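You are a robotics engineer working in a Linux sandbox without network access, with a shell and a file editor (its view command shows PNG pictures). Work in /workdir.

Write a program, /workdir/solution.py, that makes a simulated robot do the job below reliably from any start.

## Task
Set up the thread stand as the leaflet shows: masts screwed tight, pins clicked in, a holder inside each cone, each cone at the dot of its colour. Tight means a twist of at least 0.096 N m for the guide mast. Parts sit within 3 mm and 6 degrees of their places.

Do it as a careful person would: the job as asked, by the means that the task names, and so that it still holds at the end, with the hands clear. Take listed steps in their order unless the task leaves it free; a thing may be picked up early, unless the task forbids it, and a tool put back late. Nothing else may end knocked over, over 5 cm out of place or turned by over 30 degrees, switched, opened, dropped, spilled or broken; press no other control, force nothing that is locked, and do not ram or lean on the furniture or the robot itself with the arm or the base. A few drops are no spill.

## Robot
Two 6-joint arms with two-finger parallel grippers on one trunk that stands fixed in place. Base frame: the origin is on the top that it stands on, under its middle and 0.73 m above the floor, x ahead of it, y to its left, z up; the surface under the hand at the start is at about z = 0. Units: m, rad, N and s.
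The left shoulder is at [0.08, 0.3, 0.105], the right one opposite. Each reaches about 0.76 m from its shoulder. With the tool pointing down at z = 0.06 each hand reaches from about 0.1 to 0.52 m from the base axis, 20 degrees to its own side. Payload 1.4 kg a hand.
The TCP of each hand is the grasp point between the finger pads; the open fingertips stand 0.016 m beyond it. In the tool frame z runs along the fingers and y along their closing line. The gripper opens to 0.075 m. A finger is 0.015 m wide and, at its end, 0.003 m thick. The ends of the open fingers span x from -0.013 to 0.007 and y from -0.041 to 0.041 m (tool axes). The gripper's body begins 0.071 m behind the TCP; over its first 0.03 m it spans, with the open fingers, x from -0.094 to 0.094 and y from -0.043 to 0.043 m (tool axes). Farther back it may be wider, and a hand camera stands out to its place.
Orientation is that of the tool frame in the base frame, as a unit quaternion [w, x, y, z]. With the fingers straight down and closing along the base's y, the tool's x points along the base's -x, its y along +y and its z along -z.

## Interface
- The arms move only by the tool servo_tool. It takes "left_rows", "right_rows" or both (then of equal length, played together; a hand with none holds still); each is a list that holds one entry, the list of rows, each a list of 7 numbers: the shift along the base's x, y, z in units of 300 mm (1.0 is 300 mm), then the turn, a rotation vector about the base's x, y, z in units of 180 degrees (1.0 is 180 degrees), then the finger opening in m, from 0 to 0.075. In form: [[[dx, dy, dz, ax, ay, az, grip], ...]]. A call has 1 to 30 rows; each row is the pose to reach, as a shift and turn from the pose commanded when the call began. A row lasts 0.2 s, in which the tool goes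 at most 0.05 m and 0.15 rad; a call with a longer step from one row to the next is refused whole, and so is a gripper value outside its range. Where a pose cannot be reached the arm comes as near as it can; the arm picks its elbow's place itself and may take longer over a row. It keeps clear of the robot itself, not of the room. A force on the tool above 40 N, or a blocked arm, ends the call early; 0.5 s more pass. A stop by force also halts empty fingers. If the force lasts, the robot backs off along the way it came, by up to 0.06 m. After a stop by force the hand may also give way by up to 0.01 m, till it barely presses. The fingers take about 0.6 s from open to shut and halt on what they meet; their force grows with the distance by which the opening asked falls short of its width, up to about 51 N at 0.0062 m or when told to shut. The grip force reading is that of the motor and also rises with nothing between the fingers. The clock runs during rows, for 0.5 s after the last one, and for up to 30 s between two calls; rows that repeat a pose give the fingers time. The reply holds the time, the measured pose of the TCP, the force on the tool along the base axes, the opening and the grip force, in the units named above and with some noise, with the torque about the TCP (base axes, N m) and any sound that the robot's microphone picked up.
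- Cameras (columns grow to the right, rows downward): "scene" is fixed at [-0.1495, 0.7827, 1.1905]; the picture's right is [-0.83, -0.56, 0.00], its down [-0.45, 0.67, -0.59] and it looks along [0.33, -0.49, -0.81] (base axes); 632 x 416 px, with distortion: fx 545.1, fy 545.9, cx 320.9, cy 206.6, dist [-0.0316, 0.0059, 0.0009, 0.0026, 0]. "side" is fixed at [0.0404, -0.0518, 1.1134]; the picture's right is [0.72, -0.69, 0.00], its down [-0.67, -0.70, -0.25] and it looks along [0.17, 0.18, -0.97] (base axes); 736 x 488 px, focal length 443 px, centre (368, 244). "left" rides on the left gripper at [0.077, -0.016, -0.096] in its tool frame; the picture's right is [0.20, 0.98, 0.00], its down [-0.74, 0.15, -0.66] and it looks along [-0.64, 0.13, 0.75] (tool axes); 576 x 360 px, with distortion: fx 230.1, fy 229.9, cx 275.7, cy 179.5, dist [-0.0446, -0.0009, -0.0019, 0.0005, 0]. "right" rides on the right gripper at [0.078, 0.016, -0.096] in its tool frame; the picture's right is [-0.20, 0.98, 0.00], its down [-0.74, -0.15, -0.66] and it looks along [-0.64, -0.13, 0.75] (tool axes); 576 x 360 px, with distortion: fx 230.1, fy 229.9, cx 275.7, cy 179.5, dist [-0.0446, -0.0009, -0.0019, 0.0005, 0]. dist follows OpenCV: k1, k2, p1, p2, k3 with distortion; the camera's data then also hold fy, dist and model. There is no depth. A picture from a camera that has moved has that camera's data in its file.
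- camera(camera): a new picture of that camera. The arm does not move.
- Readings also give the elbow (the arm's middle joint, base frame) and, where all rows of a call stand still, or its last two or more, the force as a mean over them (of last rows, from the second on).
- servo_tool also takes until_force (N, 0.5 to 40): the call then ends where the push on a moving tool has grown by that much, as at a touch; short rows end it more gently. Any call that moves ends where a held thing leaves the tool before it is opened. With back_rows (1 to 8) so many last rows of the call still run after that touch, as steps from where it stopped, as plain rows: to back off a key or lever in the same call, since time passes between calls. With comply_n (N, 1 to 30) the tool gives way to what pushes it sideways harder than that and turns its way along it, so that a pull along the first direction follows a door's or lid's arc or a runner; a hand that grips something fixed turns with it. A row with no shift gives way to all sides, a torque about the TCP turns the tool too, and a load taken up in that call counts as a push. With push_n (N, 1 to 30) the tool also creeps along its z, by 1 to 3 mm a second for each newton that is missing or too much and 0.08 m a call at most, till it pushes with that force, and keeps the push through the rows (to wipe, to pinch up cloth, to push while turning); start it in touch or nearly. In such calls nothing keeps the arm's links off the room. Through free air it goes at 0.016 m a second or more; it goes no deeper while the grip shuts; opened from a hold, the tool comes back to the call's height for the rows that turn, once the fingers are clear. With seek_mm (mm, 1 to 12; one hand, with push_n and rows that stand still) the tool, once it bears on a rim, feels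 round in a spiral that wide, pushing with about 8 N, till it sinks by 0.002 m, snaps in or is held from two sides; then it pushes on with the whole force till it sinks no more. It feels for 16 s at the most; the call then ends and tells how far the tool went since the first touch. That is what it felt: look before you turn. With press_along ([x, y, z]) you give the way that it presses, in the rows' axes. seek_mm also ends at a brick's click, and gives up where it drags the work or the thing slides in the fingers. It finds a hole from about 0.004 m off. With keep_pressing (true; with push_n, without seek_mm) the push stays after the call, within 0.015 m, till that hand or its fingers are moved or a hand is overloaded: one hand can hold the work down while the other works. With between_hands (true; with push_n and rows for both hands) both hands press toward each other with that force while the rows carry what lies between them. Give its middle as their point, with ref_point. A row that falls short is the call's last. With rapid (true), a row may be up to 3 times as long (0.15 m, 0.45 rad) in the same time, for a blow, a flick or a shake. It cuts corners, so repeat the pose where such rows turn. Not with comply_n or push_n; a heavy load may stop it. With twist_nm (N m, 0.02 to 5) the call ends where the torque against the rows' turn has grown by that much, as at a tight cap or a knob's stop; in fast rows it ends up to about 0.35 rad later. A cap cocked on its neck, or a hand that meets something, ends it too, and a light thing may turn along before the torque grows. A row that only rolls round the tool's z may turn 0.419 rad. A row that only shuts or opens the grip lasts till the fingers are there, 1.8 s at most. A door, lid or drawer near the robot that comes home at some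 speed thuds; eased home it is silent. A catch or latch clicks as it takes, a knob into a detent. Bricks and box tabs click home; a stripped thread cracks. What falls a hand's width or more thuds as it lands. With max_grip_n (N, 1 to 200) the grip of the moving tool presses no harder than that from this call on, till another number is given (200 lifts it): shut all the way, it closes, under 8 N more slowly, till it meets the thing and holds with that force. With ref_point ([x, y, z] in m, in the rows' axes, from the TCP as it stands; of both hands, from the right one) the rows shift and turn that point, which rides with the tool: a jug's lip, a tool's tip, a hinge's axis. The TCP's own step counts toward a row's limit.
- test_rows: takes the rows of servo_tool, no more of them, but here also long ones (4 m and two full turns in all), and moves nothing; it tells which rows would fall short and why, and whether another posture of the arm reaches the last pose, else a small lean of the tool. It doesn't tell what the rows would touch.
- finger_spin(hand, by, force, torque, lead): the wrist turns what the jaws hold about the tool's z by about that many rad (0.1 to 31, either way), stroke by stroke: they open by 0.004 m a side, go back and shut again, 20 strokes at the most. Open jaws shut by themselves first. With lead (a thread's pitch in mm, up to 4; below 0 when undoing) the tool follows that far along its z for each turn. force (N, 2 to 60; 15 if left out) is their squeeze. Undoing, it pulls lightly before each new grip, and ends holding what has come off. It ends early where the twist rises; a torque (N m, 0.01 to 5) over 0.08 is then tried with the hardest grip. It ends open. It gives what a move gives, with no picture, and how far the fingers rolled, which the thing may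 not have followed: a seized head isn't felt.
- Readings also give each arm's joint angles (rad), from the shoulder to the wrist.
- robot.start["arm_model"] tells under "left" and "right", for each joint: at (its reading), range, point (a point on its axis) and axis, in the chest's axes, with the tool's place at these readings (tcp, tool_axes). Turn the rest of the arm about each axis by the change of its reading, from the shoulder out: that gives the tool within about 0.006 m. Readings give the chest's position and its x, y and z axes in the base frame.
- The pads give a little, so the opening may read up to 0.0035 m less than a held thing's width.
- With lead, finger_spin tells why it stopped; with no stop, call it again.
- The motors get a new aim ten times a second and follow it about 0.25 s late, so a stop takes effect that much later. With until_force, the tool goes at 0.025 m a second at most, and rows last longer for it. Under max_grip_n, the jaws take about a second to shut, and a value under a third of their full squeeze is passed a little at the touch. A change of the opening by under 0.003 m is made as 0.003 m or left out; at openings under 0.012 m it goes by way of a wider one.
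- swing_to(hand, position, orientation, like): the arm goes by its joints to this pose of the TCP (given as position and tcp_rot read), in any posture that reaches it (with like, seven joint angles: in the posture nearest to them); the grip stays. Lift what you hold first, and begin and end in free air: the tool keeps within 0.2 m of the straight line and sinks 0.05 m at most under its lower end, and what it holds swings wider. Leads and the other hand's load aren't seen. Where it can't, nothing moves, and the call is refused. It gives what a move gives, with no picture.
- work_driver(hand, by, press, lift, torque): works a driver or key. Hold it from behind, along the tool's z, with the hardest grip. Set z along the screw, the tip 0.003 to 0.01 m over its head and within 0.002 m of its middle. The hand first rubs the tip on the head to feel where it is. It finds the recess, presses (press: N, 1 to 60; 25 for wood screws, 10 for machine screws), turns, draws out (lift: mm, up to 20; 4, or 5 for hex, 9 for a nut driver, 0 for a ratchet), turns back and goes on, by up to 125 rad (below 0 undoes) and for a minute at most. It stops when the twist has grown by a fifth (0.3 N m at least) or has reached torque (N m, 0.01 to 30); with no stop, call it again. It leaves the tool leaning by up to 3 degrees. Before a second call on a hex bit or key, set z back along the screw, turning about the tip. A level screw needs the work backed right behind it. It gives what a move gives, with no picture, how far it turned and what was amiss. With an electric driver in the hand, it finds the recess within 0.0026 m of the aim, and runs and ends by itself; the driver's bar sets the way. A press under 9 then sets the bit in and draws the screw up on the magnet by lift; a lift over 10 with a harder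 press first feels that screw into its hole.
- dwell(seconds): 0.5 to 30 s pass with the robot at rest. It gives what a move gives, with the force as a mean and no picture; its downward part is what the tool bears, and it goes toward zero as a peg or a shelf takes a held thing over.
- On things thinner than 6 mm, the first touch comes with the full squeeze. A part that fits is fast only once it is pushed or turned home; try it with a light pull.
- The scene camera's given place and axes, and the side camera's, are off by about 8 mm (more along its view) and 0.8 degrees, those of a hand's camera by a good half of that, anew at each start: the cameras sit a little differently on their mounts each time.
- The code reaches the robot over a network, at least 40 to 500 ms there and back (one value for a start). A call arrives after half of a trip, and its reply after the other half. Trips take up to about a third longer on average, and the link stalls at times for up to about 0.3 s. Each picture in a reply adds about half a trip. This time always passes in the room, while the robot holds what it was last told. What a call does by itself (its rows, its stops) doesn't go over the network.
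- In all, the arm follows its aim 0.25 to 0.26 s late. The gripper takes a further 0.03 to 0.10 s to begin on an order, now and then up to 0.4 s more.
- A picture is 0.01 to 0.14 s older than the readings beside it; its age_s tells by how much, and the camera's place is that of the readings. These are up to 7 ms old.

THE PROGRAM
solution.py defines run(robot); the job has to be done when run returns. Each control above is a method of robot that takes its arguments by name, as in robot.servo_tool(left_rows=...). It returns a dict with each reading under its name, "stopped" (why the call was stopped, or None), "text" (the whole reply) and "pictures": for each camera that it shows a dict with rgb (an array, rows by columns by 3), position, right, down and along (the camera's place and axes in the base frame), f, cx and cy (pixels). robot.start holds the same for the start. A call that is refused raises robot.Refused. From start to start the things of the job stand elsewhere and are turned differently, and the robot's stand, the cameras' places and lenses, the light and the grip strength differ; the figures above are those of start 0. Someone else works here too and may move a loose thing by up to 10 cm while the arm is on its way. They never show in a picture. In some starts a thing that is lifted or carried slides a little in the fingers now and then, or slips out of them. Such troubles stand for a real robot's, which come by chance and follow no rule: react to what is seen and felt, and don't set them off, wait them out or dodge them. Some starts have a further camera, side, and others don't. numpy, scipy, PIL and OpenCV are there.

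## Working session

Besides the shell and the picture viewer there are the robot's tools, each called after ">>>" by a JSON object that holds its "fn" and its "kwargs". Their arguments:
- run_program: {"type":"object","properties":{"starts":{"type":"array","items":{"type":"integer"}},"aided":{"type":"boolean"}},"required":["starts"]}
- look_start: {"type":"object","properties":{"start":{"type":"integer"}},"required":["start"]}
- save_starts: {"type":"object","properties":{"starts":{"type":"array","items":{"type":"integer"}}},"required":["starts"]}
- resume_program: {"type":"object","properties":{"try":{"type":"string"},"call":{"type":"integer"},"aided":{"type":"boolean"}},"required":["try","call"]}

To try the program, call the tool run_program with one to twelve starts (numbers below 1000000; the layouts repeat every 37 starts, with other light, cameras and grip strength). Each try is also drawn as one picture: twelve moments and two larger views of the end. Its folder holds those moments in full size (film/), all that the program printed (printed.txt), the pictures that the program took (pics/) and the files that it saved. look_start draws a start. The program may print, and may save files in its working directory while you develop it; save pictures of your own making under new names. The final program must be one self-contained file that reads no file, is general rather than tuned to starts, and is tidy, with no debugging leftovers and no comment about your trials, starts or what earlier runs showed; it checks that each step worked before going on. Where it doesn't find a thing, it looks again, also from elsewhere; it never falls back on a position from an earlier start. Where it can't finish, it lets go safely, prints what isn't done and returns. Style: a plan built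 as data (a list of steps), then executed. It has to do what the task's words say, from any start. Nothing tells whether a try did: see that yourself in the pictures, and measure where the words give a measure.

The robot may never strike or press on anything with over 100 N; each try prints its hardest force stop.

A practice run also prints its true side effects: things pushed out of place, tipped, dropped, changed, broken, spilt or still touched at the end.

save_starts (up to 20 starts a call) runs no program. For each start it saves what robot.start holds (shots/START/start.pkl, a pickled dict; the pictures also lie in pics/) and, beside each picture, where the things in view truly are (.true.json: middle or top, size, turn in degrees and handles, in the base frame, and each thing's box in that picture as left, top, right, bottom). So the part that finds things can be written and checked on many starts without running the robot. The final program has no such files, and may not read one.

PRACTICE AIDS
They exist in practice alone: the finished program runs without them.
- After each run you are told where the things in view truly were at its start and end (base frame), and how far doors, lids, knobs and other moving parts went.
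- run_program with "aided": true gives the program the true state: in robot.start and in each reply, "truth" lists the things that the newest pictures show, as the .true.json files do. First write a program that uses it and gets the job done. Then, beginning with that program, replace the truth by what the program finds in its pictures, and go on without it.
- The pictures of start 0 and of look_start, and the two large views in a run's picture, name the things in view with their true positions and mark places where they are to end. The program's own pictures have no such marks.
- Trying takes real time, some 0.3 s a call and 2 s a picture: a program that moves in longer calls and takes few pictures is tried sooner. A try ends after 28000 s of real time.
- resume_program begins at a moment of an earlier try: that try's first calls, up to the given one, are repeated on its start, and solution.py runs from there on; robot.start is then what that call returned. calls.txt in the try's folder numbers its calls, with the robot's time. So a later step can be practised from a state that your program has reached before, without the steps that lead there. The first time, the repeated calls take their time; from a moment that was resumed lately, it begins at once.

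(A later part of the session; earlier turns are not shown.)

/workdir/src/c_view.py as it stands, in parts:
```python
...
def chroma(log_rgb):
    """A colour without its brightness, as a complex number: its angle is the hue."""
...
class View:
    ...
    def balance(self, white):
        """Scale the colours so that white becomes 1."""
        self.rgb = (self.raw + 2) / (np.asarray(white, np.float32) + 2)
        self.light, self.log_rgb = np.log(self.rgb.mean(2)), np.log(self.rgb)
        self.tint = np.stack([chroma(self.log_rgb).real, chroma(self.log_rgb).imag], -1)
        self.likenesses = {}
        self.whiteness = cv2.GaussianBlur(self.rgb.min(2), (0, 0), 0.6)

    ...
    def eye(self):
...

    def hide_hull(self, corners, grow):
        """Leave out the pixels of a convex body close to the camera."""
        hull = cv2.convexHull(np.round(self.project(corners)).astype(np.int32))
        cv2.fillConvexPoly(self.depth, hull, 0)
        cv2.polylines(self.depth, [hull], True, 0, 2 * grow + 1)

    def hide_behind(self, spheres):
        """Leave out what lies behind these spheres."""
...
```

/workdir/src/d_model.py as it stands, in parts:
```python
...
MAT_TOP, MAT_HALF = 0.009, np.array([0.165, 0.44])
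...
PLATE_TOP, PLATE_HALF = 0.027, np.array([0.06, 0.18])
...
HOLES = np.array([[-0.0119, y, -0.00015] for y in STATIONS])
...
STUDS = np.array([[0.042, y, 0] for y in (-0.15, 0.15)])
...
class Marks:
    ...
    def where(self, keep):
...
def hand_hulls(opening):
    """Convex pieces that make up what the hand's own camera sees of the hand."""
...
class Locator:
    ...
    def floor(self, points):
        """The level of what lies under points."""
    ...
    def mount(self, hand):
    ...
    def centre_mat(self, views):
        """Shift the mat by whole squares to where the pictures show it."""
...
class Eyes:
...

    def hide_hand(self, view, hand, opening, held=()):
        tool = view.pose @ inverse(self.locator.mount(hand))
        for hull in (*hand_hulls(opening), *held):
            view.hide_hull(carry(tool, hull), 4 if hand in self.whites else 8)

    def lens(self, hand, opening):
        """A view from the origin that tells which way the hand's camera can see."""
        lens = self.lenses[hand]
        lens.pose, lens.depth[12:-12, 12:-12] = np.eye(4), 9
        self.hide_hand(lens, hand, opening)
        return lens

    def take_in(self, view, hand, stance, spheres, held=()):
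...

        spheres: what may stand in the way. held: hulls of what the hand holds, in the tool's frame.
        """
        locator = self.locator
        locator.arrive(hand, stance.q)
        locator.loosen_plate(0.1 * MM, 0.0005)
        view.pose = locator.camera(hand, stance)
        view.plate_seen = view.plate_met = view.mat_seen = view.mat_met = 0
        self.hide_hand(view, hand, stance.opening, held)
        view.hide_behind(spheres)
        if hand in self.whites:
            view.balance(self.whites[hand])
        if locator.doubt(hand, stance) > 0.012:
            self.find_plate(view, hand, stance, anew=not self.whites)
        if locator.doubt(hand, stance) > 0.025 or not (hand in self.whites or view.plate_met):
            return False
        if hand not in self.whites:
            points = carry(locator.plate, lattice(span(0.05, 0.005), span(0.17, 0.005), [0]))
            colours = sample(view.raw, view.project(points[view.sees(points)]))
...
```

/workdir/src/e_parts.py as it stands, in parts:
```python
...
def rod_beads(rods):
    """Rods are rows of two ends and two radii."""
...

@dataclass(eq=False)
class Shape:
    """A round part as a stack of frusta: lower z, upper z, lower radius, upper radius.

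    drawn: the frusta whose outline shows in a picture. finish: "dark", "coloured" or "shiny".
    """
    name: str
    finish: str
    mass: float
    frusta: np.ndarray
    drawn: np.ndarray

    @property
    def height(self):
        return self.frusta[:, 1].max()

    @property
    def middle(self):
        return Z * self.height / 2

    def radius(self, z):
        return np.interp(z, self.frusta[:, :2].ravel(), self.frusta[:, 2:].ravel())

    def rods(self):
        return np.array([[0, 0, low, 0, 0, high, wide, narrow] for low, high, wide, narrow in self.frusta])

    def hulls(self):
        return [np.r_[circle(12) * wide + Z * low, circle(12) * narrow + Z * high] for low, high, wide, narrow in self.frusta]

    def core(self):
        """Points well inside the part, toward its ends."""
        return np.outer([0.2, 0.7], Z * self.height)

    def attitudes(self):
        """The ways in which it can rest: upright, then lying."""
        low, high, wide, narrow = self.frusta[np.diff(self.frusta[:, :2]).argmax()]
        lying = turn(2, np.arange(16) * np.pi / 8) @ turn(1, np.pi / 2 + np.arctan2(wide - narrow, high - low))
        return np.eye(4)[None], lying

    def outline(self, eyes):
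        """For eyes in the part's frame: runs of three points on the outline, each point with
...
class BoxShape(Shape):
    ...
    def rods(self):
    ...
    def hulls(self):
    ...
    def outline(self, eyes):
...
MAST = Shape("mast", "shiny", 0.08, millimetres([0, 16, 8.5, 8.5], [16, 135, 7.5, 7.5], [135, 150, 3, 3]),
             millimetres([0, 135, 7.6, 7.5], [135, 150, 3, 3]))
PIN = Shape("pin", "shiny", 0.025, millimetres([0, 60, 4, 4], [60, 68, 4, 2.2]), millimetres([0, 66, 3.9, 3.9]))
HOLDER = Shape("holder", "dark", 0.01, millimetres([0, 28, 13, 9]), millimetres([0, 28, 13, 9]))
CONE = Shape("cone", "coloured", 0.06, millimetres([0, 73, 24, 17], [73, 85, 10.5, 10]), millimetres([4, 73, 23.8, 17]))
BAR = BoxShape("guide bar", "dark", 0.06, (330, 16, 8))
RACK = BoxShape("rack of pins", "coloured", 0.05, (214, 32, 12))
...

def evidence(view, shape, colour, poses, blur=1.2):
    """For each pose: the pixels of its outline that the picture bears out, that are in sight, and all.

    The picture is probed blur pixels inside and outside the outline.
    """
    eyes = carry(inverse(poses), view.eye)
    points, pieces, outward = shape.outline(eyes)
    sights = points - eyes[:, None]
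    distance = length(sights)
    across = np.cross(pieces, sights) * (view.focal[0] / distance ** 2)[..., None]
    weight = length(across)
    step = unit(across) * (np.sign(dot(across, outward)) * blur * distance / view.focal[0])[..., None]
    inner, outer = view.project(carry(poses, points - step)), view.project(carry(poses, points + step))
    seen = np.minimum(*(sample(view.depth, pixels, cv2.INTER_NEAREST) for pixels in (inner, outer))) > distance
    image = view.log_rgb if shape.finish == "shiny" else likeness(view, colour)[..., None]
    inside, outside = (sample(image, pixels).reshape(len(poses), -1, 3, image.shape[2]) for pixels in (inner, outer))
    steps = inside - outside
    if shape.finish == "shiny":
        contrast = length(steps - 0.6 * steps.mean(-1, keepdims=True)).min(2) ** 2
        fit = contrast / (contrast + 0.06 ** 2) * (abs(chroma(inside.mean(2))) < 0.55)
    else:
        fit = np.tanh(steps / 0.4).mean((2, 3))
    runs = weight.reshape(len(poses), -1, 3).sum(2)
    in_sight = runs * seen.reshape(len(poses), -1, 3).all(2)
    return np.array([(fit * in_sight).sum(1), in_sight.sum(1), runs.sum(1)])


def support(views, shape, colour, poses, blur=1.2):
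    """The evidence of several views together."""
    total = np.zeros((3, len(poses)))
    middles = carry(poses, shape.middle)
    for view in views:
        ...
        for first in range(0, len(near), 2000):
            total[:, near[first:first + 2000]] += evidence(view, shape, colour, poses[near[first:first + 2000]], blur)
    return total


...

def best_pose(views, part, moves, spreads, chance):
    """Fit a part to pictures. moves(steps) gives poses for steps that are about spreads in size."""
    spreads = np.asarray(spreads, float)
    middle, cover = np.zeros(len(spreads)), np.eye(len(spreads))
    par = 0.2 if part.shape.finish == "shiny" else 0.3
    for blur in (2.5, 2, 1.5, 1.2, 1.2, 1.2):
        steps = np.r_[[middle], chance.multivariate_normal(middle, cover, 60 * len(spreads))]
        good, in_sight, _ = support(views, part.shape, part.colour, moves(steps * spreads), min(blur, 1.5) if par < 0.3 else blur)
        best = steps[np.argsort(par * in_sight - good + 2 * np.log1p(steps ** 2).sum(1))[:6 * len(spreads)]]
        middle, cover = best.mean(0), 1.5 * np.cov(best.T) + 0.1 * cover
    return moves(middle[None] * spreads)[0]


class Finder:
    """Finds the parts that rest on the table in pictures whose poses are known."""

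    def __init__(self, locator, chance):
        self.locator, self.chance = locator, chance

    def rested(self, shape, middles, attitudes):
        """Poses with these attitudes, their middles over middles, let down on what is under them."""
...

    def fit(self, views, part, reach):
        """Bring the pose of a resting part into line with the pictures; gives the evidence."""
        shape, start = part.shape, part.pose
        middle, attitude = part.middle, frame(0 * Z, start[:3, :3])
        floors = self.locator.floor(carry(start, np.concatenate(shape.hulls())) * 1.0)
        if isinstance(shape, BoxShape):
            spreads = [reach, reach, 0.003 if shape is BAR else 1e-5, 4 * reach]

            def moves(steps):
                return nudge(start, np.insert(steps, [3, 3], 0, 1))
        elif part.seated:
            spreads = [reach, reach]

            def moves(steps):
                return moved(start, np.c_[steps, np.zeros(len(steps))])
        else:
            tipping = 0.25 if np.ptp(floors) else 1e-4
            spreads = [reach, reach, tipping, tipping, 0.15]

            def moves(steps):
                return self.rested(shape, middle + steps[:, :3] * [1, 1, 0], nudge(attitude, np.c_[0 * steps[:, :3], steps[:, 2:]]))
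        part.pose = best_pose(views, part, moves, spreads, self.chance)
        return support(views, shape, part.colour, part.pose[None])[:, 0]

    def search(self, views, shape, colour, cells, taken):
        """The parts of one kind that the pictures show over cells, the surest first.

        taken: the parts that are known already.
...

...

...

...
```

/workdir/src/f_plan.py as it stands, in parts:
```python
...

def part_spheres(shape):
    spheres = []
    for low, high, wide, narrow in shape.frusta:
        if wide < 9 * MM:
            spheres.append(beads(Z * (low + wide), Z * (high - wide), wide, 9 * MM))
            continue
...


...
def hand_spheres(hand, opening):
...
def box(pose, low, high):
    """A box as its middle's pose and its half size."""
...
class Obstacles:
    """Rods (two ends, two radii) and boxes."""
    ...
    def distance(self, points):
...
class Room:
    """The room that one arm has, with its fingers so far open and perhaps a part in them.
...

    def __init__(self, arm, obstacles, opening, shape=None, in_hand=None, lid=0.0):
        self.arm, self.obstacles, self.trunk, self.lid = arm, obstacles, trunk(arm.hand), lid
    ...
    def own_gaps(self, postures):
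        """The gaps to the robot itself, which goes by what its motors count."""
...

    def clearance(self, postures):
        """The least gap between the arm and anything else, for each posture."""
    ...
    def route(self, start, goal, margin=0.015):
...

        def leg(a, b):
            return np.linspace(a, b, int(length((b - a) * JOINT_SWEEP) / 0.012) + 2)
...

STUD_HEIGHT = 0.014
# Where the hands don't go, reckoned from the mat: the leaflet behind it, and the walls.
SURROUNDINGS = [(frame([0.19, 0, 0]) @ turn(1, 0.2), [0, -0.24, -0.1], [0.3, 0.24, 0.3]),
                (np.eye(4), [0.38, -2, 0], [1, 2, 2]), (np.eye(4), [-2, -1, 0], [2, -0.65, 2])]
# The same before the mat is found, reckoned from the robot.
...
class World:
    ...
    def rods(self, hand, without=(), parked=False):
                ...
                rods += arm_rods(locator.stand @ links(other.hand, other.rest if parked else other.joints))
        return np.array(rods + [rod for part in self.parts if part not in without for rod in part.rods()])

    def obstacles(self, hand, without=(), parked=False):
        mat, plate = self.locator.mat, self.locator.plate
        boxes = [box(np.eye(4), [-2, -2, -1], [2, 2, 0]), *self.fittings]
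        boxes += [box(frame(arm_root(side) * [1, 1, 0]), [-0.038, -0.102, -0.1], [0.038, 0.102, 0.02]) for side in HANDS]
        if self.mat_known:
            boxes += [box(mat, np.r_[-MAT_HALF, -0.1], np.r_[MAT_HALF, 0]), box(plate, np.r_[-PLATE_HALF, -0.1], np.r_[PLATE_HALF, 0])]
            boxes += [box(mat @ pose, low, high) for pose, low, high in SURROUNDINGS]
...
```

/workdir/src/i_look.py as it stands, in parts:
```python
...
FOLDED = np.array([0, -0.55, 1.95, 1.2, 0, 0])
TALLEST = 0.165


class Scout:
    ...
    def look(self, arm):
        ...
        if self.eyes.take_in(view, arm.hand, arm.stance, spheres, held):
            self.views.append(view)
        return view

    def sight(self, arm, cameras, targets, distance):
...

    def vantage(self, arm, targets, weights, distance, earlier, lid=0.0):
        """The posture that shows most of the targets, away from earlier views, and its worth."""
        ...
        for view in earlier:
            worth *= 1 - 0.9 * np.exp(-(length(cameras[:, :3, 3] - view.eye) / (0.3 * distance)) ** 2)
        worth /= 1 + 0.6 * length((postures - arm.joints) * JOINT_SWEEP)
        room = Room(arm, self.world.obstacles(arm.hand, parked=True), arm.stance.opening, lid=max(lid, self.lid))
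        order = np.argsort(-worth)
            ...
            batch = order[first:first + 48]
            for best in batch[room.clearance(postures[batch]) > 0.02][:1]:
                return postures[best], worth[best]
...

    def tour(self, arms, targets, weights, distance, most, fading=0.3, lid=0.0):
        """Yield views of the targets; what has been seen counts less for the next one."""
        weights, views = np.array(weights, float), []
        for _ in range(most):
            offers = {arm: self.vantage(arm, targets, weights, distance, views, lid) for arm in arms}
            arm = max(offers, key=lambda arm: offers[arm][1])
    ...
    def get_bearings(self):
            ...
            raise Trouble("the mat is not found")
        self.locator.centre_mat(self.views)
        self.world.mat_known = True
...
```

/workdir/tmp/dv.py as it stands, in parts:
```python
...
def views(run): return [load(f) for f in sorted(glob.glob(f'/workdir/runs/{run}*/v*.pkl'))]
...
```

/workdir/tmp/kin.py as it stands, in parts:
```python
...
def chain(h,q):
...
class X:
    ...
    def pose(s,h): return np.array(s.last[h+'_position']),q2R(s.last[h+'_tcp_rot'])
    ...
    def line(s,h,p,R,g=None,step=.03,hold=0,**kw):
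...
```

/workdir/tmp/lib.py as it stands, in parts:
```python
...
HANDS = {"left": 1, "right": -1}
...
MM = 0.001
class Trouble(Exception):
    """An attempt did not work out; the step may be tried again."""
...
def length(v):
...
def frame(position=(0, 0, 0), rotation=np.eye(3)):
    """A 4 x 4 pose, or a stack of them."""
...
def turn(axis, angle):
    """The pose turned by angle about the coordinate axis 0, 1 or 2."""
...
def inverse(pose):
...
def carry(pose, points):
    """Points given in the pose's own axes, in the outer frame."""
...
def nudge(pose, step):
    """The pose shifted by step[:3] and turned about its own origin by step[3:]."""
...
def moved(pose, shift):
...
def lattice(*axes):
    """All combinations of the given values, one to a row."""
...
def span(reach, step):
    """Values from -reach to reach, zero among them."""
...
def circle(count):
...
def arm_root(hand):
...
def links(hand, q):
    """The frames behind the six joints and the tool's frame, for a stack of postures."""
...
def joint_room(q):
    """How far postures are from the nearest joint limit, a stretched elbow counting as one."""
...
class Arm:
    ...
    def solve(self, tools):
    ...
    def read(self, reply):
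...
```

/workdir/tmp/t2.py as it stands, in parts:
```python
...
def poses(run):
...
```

```bash
cd /workdir; sed -n 7,20p tmp/e11.py | cut -c1-300; python3 - <<'E'
s=open('src/c_view.py').read()
s=s.replace("chroma(self.log_rgb).imag], -1)","chroma(self.log_rgb).imag], -1).astype(np.float32)")
s=s.replace('''    def hide_hull(self''','''    def without(self, hulls):
        """The same view with the pixels of these bodies left out."""
        view = copy.copy(self)
        view.depth = self.depth.copy()
        for hull in hulls:
            view.hide_hull(hull, 5)
        return view

    def hide_hull(self''') if False else s
open('src/c_view.py','w').write(s)

s=open('src/d_model.py').read()
s=s.replace('''    def hide_hand(self, view, hand, opening, held=()):
        tool = view.pose @ inverse(self.locator.mount(hand))
        for hull in (*hand_hulls(opening), *held):
            view.hide_hull(carry(tool, hull), 4 if hand in self.whites else 8)
''','''    def hide_near(self, view, hand, hulls):
        """Leave out bodies that ride with the hand."""
        tool = view.pose @ inverse(self.locator.mount(hand))
        for hull in hulls:
            view.hide_hull(carry(tool, hull), 4 if hand in self.whites else 8)
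''')
s=s.replace("self.hide_hand(lens, hand, opening)","self.hide_near(lens, hand, hand_hulls(opening))")
s=s.replace('''        self.hide_hand(view, hand, stance.opening, held)
        view.hide_behind(spheres)
''','''        self.hide_near(view, hand, hand_hulls(stance.opening))
        view.hide_behind(spheres)
        view.depth_to_held = view.depth.copy()
        self.hide_near(view, hand, held)
''')
open('src/d_model.py','w').write(s)

s=open('src/e_parts.py').read()
a=s.index("@dataclass(eq=False)\nclass Part:"); b=s.index("    @property\n    def foot")
s=s[:a]+'''@dataclass(eq=False)
class Place:
    """Where a part may be let go; for a seat on the plate, in the plate's frame.

    mouth: how far above that the part comes free of the hole, stud or pin.
    """
    pose: np.ndarray
    mouth: float = 0.0
    on_plate: bool = False

    def now(self, locator):
        return locator.plate @ self.pose if self.on_plate else self.pose


def seats(points, level, mouth):
    return [Place(frame([x, y, level]), mouth, True) for x, y, _ in points]


FASTENING_TRAVEL = 4 * MM
PIN_TOP = PIN.height - 12 * MM
SEATS = {MAST: seats(STUDS, FASTENING_TRAVEL, 10 * MM), PIN: seats(HOLES, FASTENING_TRAVEL - 12 * MM, 8 * MM),
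         HOLDER: seats(HOLES, 0, PIN_TOP), CONE: seats(HOLES, 0, PIN_TOP),
         BAR: [Place(moved(turn(2, np.pi / 2), STUDS.mean(0) + 0.135 * Z), 15 * MM, True)]}


@dataclass(eq=False)
class Part:
    """mouth: how far it has to rise to come free. seat: its Place on the plate, and local its pose there."""
    shape: Shape
    pose: np.ndarray
    colour: complex = None
    mouth: float = 0.0
    seat: Place = None
    local: np.ndarray = None
    fastened: bool = False
    sureness: float = 0.0

'''+s[b:]
s=s.replace("def evidence(view, shape, colour, poses, blur=1.2):","def evidence(view, shape, colour, poses, blur, sharp):")
s=s.replace('''    The picture is probed blur pixels inside and outside the outline.
''','''    The picture is probed blur pixels inside and outside the outline. sharp: a strong edge
    counts more than a faint one, which tells its place better than whether it is there.
''')
s=s.replace('''        contrast = length(steps - 0.6 * steps.mean(-1, keepdims=True)).min(2) ** 2
        fit = contrast / (contrast + 0.06 ** 2) * (abs(chroma(inside.mean(2))) < 0.55)
    else:
        fit = np.tanh(steps / 0.4).mean((2, 3))
''','''        contrast = (length(steps - 0.6 * steps.mean(-1, keepdims=True)).min(2) / 0.06) ** 2
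        fit = (np.log1p(contrast) / 3 if sharp else contrast / (contrast + 1)) * (abs(chroma(inside.mean(2))) < 0.55)
    else:
        fit = np.tanh(steps / (0.7 if sharp else 0.4)).mean((2, 3))
''')
s=s.replace("def support(views, shape, colour, poses, blur=1.2):","def support(views, shape, colour, poses, blur=1.2, sharp=False):")
s=s.replace("total[:, near[first:first + 2000]] += evidence(view, shape, colour, poses[near[first:first + 2000]], blur)","batch = near[first:first + 2000]\n            total[:, batch] += evidence(view, shape, colour, poses[batch], blur, sharp)")
a=s.index("def best_pose("); b=s.index("class Finder")
s=s[:a]+'''def best_pose(views, part, moves, spreads, chance):
    """Fit a part to pictures. moves(steps) gives poses for steps that are about spreads in size.

    Gives the pose and its merit.
    """
    middle, cover = np.zeros(len(spreads)), np.eye(len(spreads))
    widest = 1.5 if part.shape.finish == "shiny" else 3
    for blur in (3, 2.2, 1.5, 1.2, 1.1, 1.0):
        steps = np.r_[[middle], chance.multivariate_normal(middle, cover, 60 * len(spreads))]
        good, in_sight, _ = support(views, part.shape, part.colour, moves(steps * spreads), min(blur, widest), blur < 1.5)
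        merit = good - 0.25 * in_sight - 2 * np.log1p(steps ** 2).sum(1)
        best = steps[np.argsort(-merit)[:6 * len(spreads)]]
        middle, cover = best.mean(0), 1.5 * np.cov(best.T) + 0.1 * cover
    return moves(middle[None] * spreads)[0], merit.max()


'''+s[b:]
a=s.index("    def fit(self, views, part, reach):"); b=s.index("    def search(")
s=s[:a]+'''    def fit(self, views, part, reach):
        """Bring the pose of a resting part into line with the pictures; gives the evidence."""
        shape, start = part.shape, part.pose
        middle, attitude = part.middle, frame(0 * Z, start[:3, :3])
        spreads = np.array([reach, reach, 0, 0, 0, 0])
        if shape in (BAR, RACK):
            spreads[[2, 5]] = reach * (shape is BAR), 4 * reach
        elif part.seat:
            spreads = np.array([0, 0, 0, 1, 1, 0]) * 0.04
        elif not part.mouth:
            astride = np.ptp(self.locator.floor(carry(start, np.concatenate(shape.hulls()) * [1.15, 1.15, 1]))) > 0
            spreads[3:] = 0.25 * astride, 0.25 * astride, 0.15 * (not part.upright)

        def moves(steps):
            steps = steps @ np.eye(6)[spreads > 0]
            if shape in (BAR, RACK) or part.mouth:
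                return nudge(start, steps)
            return self.rested(shape, middle + steps[:, :3], nudge(attitude, steps * [0, 0, 0, 1, 1, 1]))

        part.pose, _ = best_pose(views, part, moves, spreads[spreads > 0], self.chance)
        if part.seat:
            part.local = inverse(self.locator.plate) @ part.pose
        return support(views, shape, part.colour, part.pose[None])[:, 0]

'''+s[b:]
open('src/e_parts.py','w').write(s)

s=open('src/f_plan.py').read()
s=s.replace('''def part_spheres(shape):
    spheres = []
''','''def part_spheres(shape):
    if shape is BAR:
        return rod_beads(shape.rods())
    spheres = []
''')
a=s.index("    def clearance(self"); b=s.index("        def leg(a, b):")
s=s[:a]+'''    def gaps(self, postures):
        """For each posture: the least gap between the arm and anything else, and its height over the lid."""
        gaps = [np.zeros((0, 2))]
        for first in range(0, len(postures), 48):
            batch = postures[first:first + 48]
            points, radii = self.spheres(self.bodies, self.arm.locator.stand @ links(self.arm.hand, batch))
            over = (points[..., 2] - radii)[:, len(self.bodies[0][1]):].min(1) - self.lid
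            gaps.append(np.c_[np.minimum((self.obstacles.distance(points) - radii).min(1), self.own_gaps(batch) - 2 * MM), over])
        return np.concatenate(gaps)

    def clearance(self, postures):
        return self.gaps(postures).min(1)

    def route(self, start, goal, margin=0.015):
        """Postures from start to goal that keep the margin; near both ends less will do."""
        ends = np.array([start, goal])
        least = self.gaps(ends) - [2 * MM, 0.02]

        def clear(postures):
            near = least + [0.08, 0.14] * abs(postures[:, None] - ends).max(2)[..., None]
            return (self.gaps(postures) >= np.minimum([margin, 0], near.min(1))).all(1)

'''+s[b:]
s=s.replace("in_hand=None, lid=0.0):","in_hand=None, lid=-1.0):")
s=s.replace('''        boxes = [box(np.eye(4), [-2, -2, -1], [2, 2, 0]), *self.fittings]
''','''        boxes = [box(np.eye(4), [-2, -2, -1], [2, 2, -GRAZE])]
''')
s=s.replace("boxes += [box(mat, np.r_[-MAT_HALF, -0.1], np.r_[MAT_HALF, 0]), box(plate, np.r_[-PLATE_HALF, -0.1], np.r_[PLATE_HALF, 0])]",
 "boxes += [box(pose, np.r_[-half, -0.1], np.r_[half, -GRAZE]) for pose, half in ((mat, MAT_HALF), (plate, PLATE_HALF))]")
s=s.replace("return np.array(rods + [rod","return np.array(rods + self.fittings + [rod")
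s=s.replace("STUD_HEIGHT = 0.014\n","STUD_HEIGHT = 0.014\n# Levels are known better than places, so the hands may come this much nearer to what is under them.\nGRAZE = 2.5 * MM\n")
open('src/f_plan.py','w').write(s)

s=open('src/i_look.py').read()
a=s.index("        self.locator.centre_mat(self.views)")
s=s[:a]+"\n\n"
s=s.replace('''            self.views.append(view)
        return view
''','''            self.views = self.views[-KEPT_VIEWS:] + [view]
        for part in self.world.parts:
            if part.seat:
                part.pose = self.locator.plate @ part.local
        return view
''')
s=s.replace("TALLEST = 0.165\n","TALLEST, TALLEST_LOOSE = 0.18, 0.11\nKEPT_VIEWS = 30\n")
s=s.replace("(0.3 * distance)) ** 2)","(0.45 * distance)) ** 2)")
s=s.replace("room.clearance(postures[batch]) > 0.02]","(room.gaps(postures[batch]) > [0.02, 0]).all(1)]")
s=s.replace(", earlier, lid=0.0):",", earlier):").replace("lid=max(lid, self.lid)","lid=self.lid").replace("fading=0.3, lid=0.0):","fading=0.3, earlier=()):").replace("distance, views, lid) for","distance, views) for").replace("weights, views = np.array(weights, float), []","weights, views = np.array(weights, float), list(earlier)")
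open('src/i_look.py','w').write(s)
E
cat > src/h_grasp.py <<'E'
# ---------------------------------------------------------------- choosing grasps

PAD = np.array([-2.5, 0, 4]) * MM
LIFT = 0.014


class Handling:
    """How a kind of part is held.

    Its grips are the tool's poses in the part's frame: the pads' middle at a level and an offset
    along x, drawn back by shallow, and the tool leant from the part's axis about its closing line.
    The part may be spun about its axis in any of them. capture: from how far off it finds its seat.
    """

    def __init__(self, levels, leans, opening, squeeze, capture, retreat, shallows=(0,), offsets=(0,), spins=24):
        level, lean, shallow, offset = (lattice(levels, leans, shallows, offsets) * [MM, np.pi / 180, MM, MM]).T
        self.grips = grip_pose(level, lean, offset) @ frame(-np.outer(shallow, Z))
        self.costs = 60 * shallow + 3 * abs(offset) + 8 * abs(level - level[0]) + (lean < -0.1) * (1.2 if capture < 1.5 else 0.1)
        self.spins = turn(2, np.arange(spins) * 2 * np.pi / spins)
        self.opening, self.squeeze, self.capture, self.retreat = opening * MM, squeeze, capture * MM, np.array(retreat) * MM


def grip_pose(level, lean, offset=0.0):
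    return frame(np.multiply.outer(level, Z) + np.multiply.outer(offset, X)) @ turn(1, np.pi - lean) @ frame(-PAD)


def leans(*upright):
    """Leans for a standing part, and those for a lying one."""
    return [*upright, 75, 90, 110, 130, -70, -90, -110, -130]


HANDLING = {
    MAST: Handling([90, 72], leans(0, 10, 18, 26, 34, 42, 50, 58), 38, 200, 1.15, [-28, 0, -12], (0, 7)),
    PIN: Handling([50], leans(0, 8, 16, 24, 32, 40, 47, 54, 60), 30, 200, 1.1, [0, 0, -38], (0, 10)),
    HOLDER: Handling([17], leans(0, 10, 20, 30, 38, 45, -10, -20, -30), 46, 25, 2.0, [0, 0, -32], (0, 5)),
    CONE: Handling([60, 48], leans(0, 10, 18, 26, 34, 42, 50, 58, -15, -30, -42), 62, 30, 4.0, [0, 0, -48]),
    BAR: Handling([4], range(-40, 41, 8), 40, 200, 1.5, [0, 0, -28], (5,), (0, 34, -34, 66, -66), 2),
}


def fits_round(hand, shape, grips, opening):
    """Whether the open hand is clear of the part itself in each grip."""
    spheres = hand_spheres(hand, opening)
    gaps = Obstacles(shape.rods(), [box(frame(Z), -X, X)]).distance(carry(grips, spheres[:, :3])) - spheres[:, 3]
    return gaps.min(1) > 2 * MM


@dataclass
class Leg:
    """One arm takes a part with this grip and lets it go at a place."""
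    arm: Arm
    grip: np.ndarray
    place: Place


class Planner:
    """Finds the grasps, and the places to hand over or turn a part, that bring it to its seat."""

    def __init__(self, world, finder):
        self.world, self.finder, self.locator, self.chance = world, finder, world.locator, finder.chance

    def room(self, arm, part):
        return Room(arm, self.world.obstacles(arm.hand, (part,), parked=True), HANDLING[part.shape].opening)

    def costs(self, room, shape, place, grips, tries=99, care=1.0):
        """What it costs to take or leave a part at a place, by grip and spin; infinite if it can't be done.

        tries: how many spins of each grip are looked into. care scales the margins.
        """
        arm, handling = room.arm, HANDLING[shape]
        tools = place.now(self.locator) @ handling.spins @ grips[:, None]
        postures = arm.solve(np.stack([tools, tools @ frame(handling.retreat), moved(tools, Z * (place.mouth + LIFT))], 2))
        lowest = carry(tools, [[0.086, 0, -0.11], [-0.08, 0, -0.07]])[..., 2].min(2)
        reach = np.where(lowest > 0.025, joint_room(postures).min(2), -1)
        reach[reach > 0] = arm.room(postures[reach > 0]).min(1)
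        tilt = np.arccos(np.clip(-tools[..., 2, 2], -1, 1))
        costs = np.where(reach > 0.045 * care, 0.015 / np.maximum(reach, 0.01) + 0.4 * tilt ** 2, np.inf)
        costs[costs.argsort(1).argsort(1) >= tries] = np.inf
        open_ones = np.isfinite(costs)
        gaps = room.clearance(postures[open_ones].reshape(-1, 6)).reshape(-1, 3).min(1)
        costs[open_ones] += np.where(gaps > 3 * MM * care, 0.002 / np.maximum(gaps - 2 * MM, MM), np.inf)
        return costs

    def free_places(self, part, count, lying=False):
        """Some places on the mat or the table where the part can rest, most of them within reach of both arms."""
        shape, locator = part.shape, self.locator
        cells = carry(locator.mat, lattice(np.arange(-0.3, 0.16, 0.015), span(0.48, 0.015), [0]))
        away = np.array([length((cells - arm_root(hand))[:, :2]) for hand in HANDS])
        size = (shape.height / 2 if lying else shape.radius(0)) + 0.012
        ground = cells[:, None] * [1, 1, 0] + np.r_[[0 * Z], circle(6) * size / 2, circle(14) * size]
        floors = locator.floor(ground)
        gaps = self.world.obstacles(None, (part,), parked=True).distance(ground + Z * (floors[..., None] + 8 * MM))
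        free = (np.ptp(floors, axis=1) == 0) & (floors[:, 0] < PLATE_TOP) & (gaps.min(1) > 9 * MM)
        odds = free * (away.min(0) > 0.17) * (away.min(0) < 0.42) * (1 + (2 if lying else 12) * (away.max(0) < 0.47))
        if not odds.any():
            return []
        cells = cells[self.chance.choice(len(cells), min(count, np.count_nonzero(odds)), False, odds / odds.sum())]
        attitudes = shape.attitudes()[1][::2] if lying else np.eye(4)[None]
        return [Place(pose) for pose in self.finder.rested(shape, cells[:, None], attitudes).reshape(-1, 4, 4)]

    def stopovers(self, part, goal):
        """Yield more and more places where the part may wait on its way."""
        if part.shape in (MAST, PIN):
            taken = [other.seat for other in self.world.parts]
            yield [seat for seat in SEATS[part.shape] if seat is not goal and seat not in taken]
        elif part.shape is not BAR:
            yield self.free_places(part, 28)
        if not part.upright:
            yield self.free_places(part, 7, lying=True)

    def first_leg(self, part, goal):
        """The first leg of the cheapest way to the goal, and the cost of all its legs."""
        shape, handling, arms = part.shape, HANDLING[part.shape], list(self.world.arms.values())
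        rooms = [self.room(arm, part) for arm in arms]
        usable = fits_round(arms[0].hand, shape, handling.grips, handling.opening)
        grips, extra = handling.grips[usable], handling.costs[usable]

        def table(place, tries=99):
            return np.array([self.costs(room, shape, place, grips, tries) for room in rooms])

        taking = table(Place(part.pose, part.mouth))
        places, leaving = [goal], [table(goal).min(2)]
        for more in itertools.chain([[]], self.stopovers(part, goal)):
            places += more
            leaving += [table(place, 2).min(2) + 0.5 * place.on_plate for place in more]
            ends = np.array(leaving)
            legs = (ends[:, None] + ends + extra).min((2, 3)) + 1
            onward = dijkstra(np.where(np.isinf(legs), 0, legs), indices=0)
            totals = taking.min(2) + extra + ends + 1 + onward[:, None, None]
            if totals.min() < 2.8 + 1.8 * (len(places) > 1) + 2 * (not part.upright):
                break
        if np.isinf(totals.min()):
            raise Trouble(f"no grasp brings the {shape.name} to its seat")
        place, arm, grip = np.unravel_index(totals.argmin(), totals.shape)
        return Leg(arms[arm], handling.spins[taking[arm, grip].argmin()] @ grips[grip], places[place]), totals.min()

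    def screwing(self, mast):
        """The arm and its tool poses, in the mast's frame, for the longest stroke that tightens the mast."""
        angles, offers = np.arange(0, -4 * np.pi, -np.pi / 18), []
        retreat = frame(HANDLING[MAST].retreat)
        for arm in self.world.arms.values():
            room = self.room(arm, mast)
            for level, lean in lattice([0.091, 0.1], np.radians([0, 6, 12, 20, 28])):
                grips = turn(2, angles) @ grip_pose(level, lean)
                postures = arm.solve(mast.seat.now(self.locator) @ np.stack([grips[:36], grips[:36] @ retreat]))
                good = arm.room(np.nan_to_num(postures)) > 0.05
                good[good] = room.clearance(postures[good]) > 6 * MM
                good, entry = np.tile(good, 2)
                smooth = np.tile(abs(postures[0] - np.roll(postures[0], 1, 0)).max(1) < 0.4, 2)
                for first in np.flatnonzero(good[:36]):
                    count = 1 + np.argmin(np.r_[(good & smooth)[first + 1:first + 19], False])
                    doors = np.flatnonzero(entry[first:first + count])
                    if count > 4 and len(doors):
                        offers.append((count * (1 - 1.2 * lean), arm, grips[first:first + count], doors[0]))
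        if not offers:
            raise Trouble("no hand can turn the mast")
        return max(offers, key=lambda offer: offer[0])[1:]


E
```

```text
        travel(x,h,a.solve(goal()@frame(Z*.018)@inverse(inh)),m,inh); a.look(x.held)
        if not peck(x,h,inh,goal,0): break
        for F in (3,6,10,14,18,22,26,30,34):
            p=inverse(goal())@a.tool@inh; T=goal()@frame(np.r_[p[:2,3],p[2,3]-.002])@inverse(inh)
            r=a.follow(a.solve(np.array([T,T])),force=-Z*F,point=inh[:3,3]); prep(x,h,inh,goal,F)
            if 'click' in r['text']: break
        a.look(x.held); a.follow(a.solve(np.array([T,T]))); p=prep(x,h,inh,goal,'relax'); a.hold(2,.03); a.stance.load=0; a.glide(a.tool@frame(-Z*.04)); a.look(); print('plate',x.lo['plate']*1000)
        m.pose=goal()@frame(Z*p[2,3])
    x.save('/workdir/tmp/s_pins.pkl')
```

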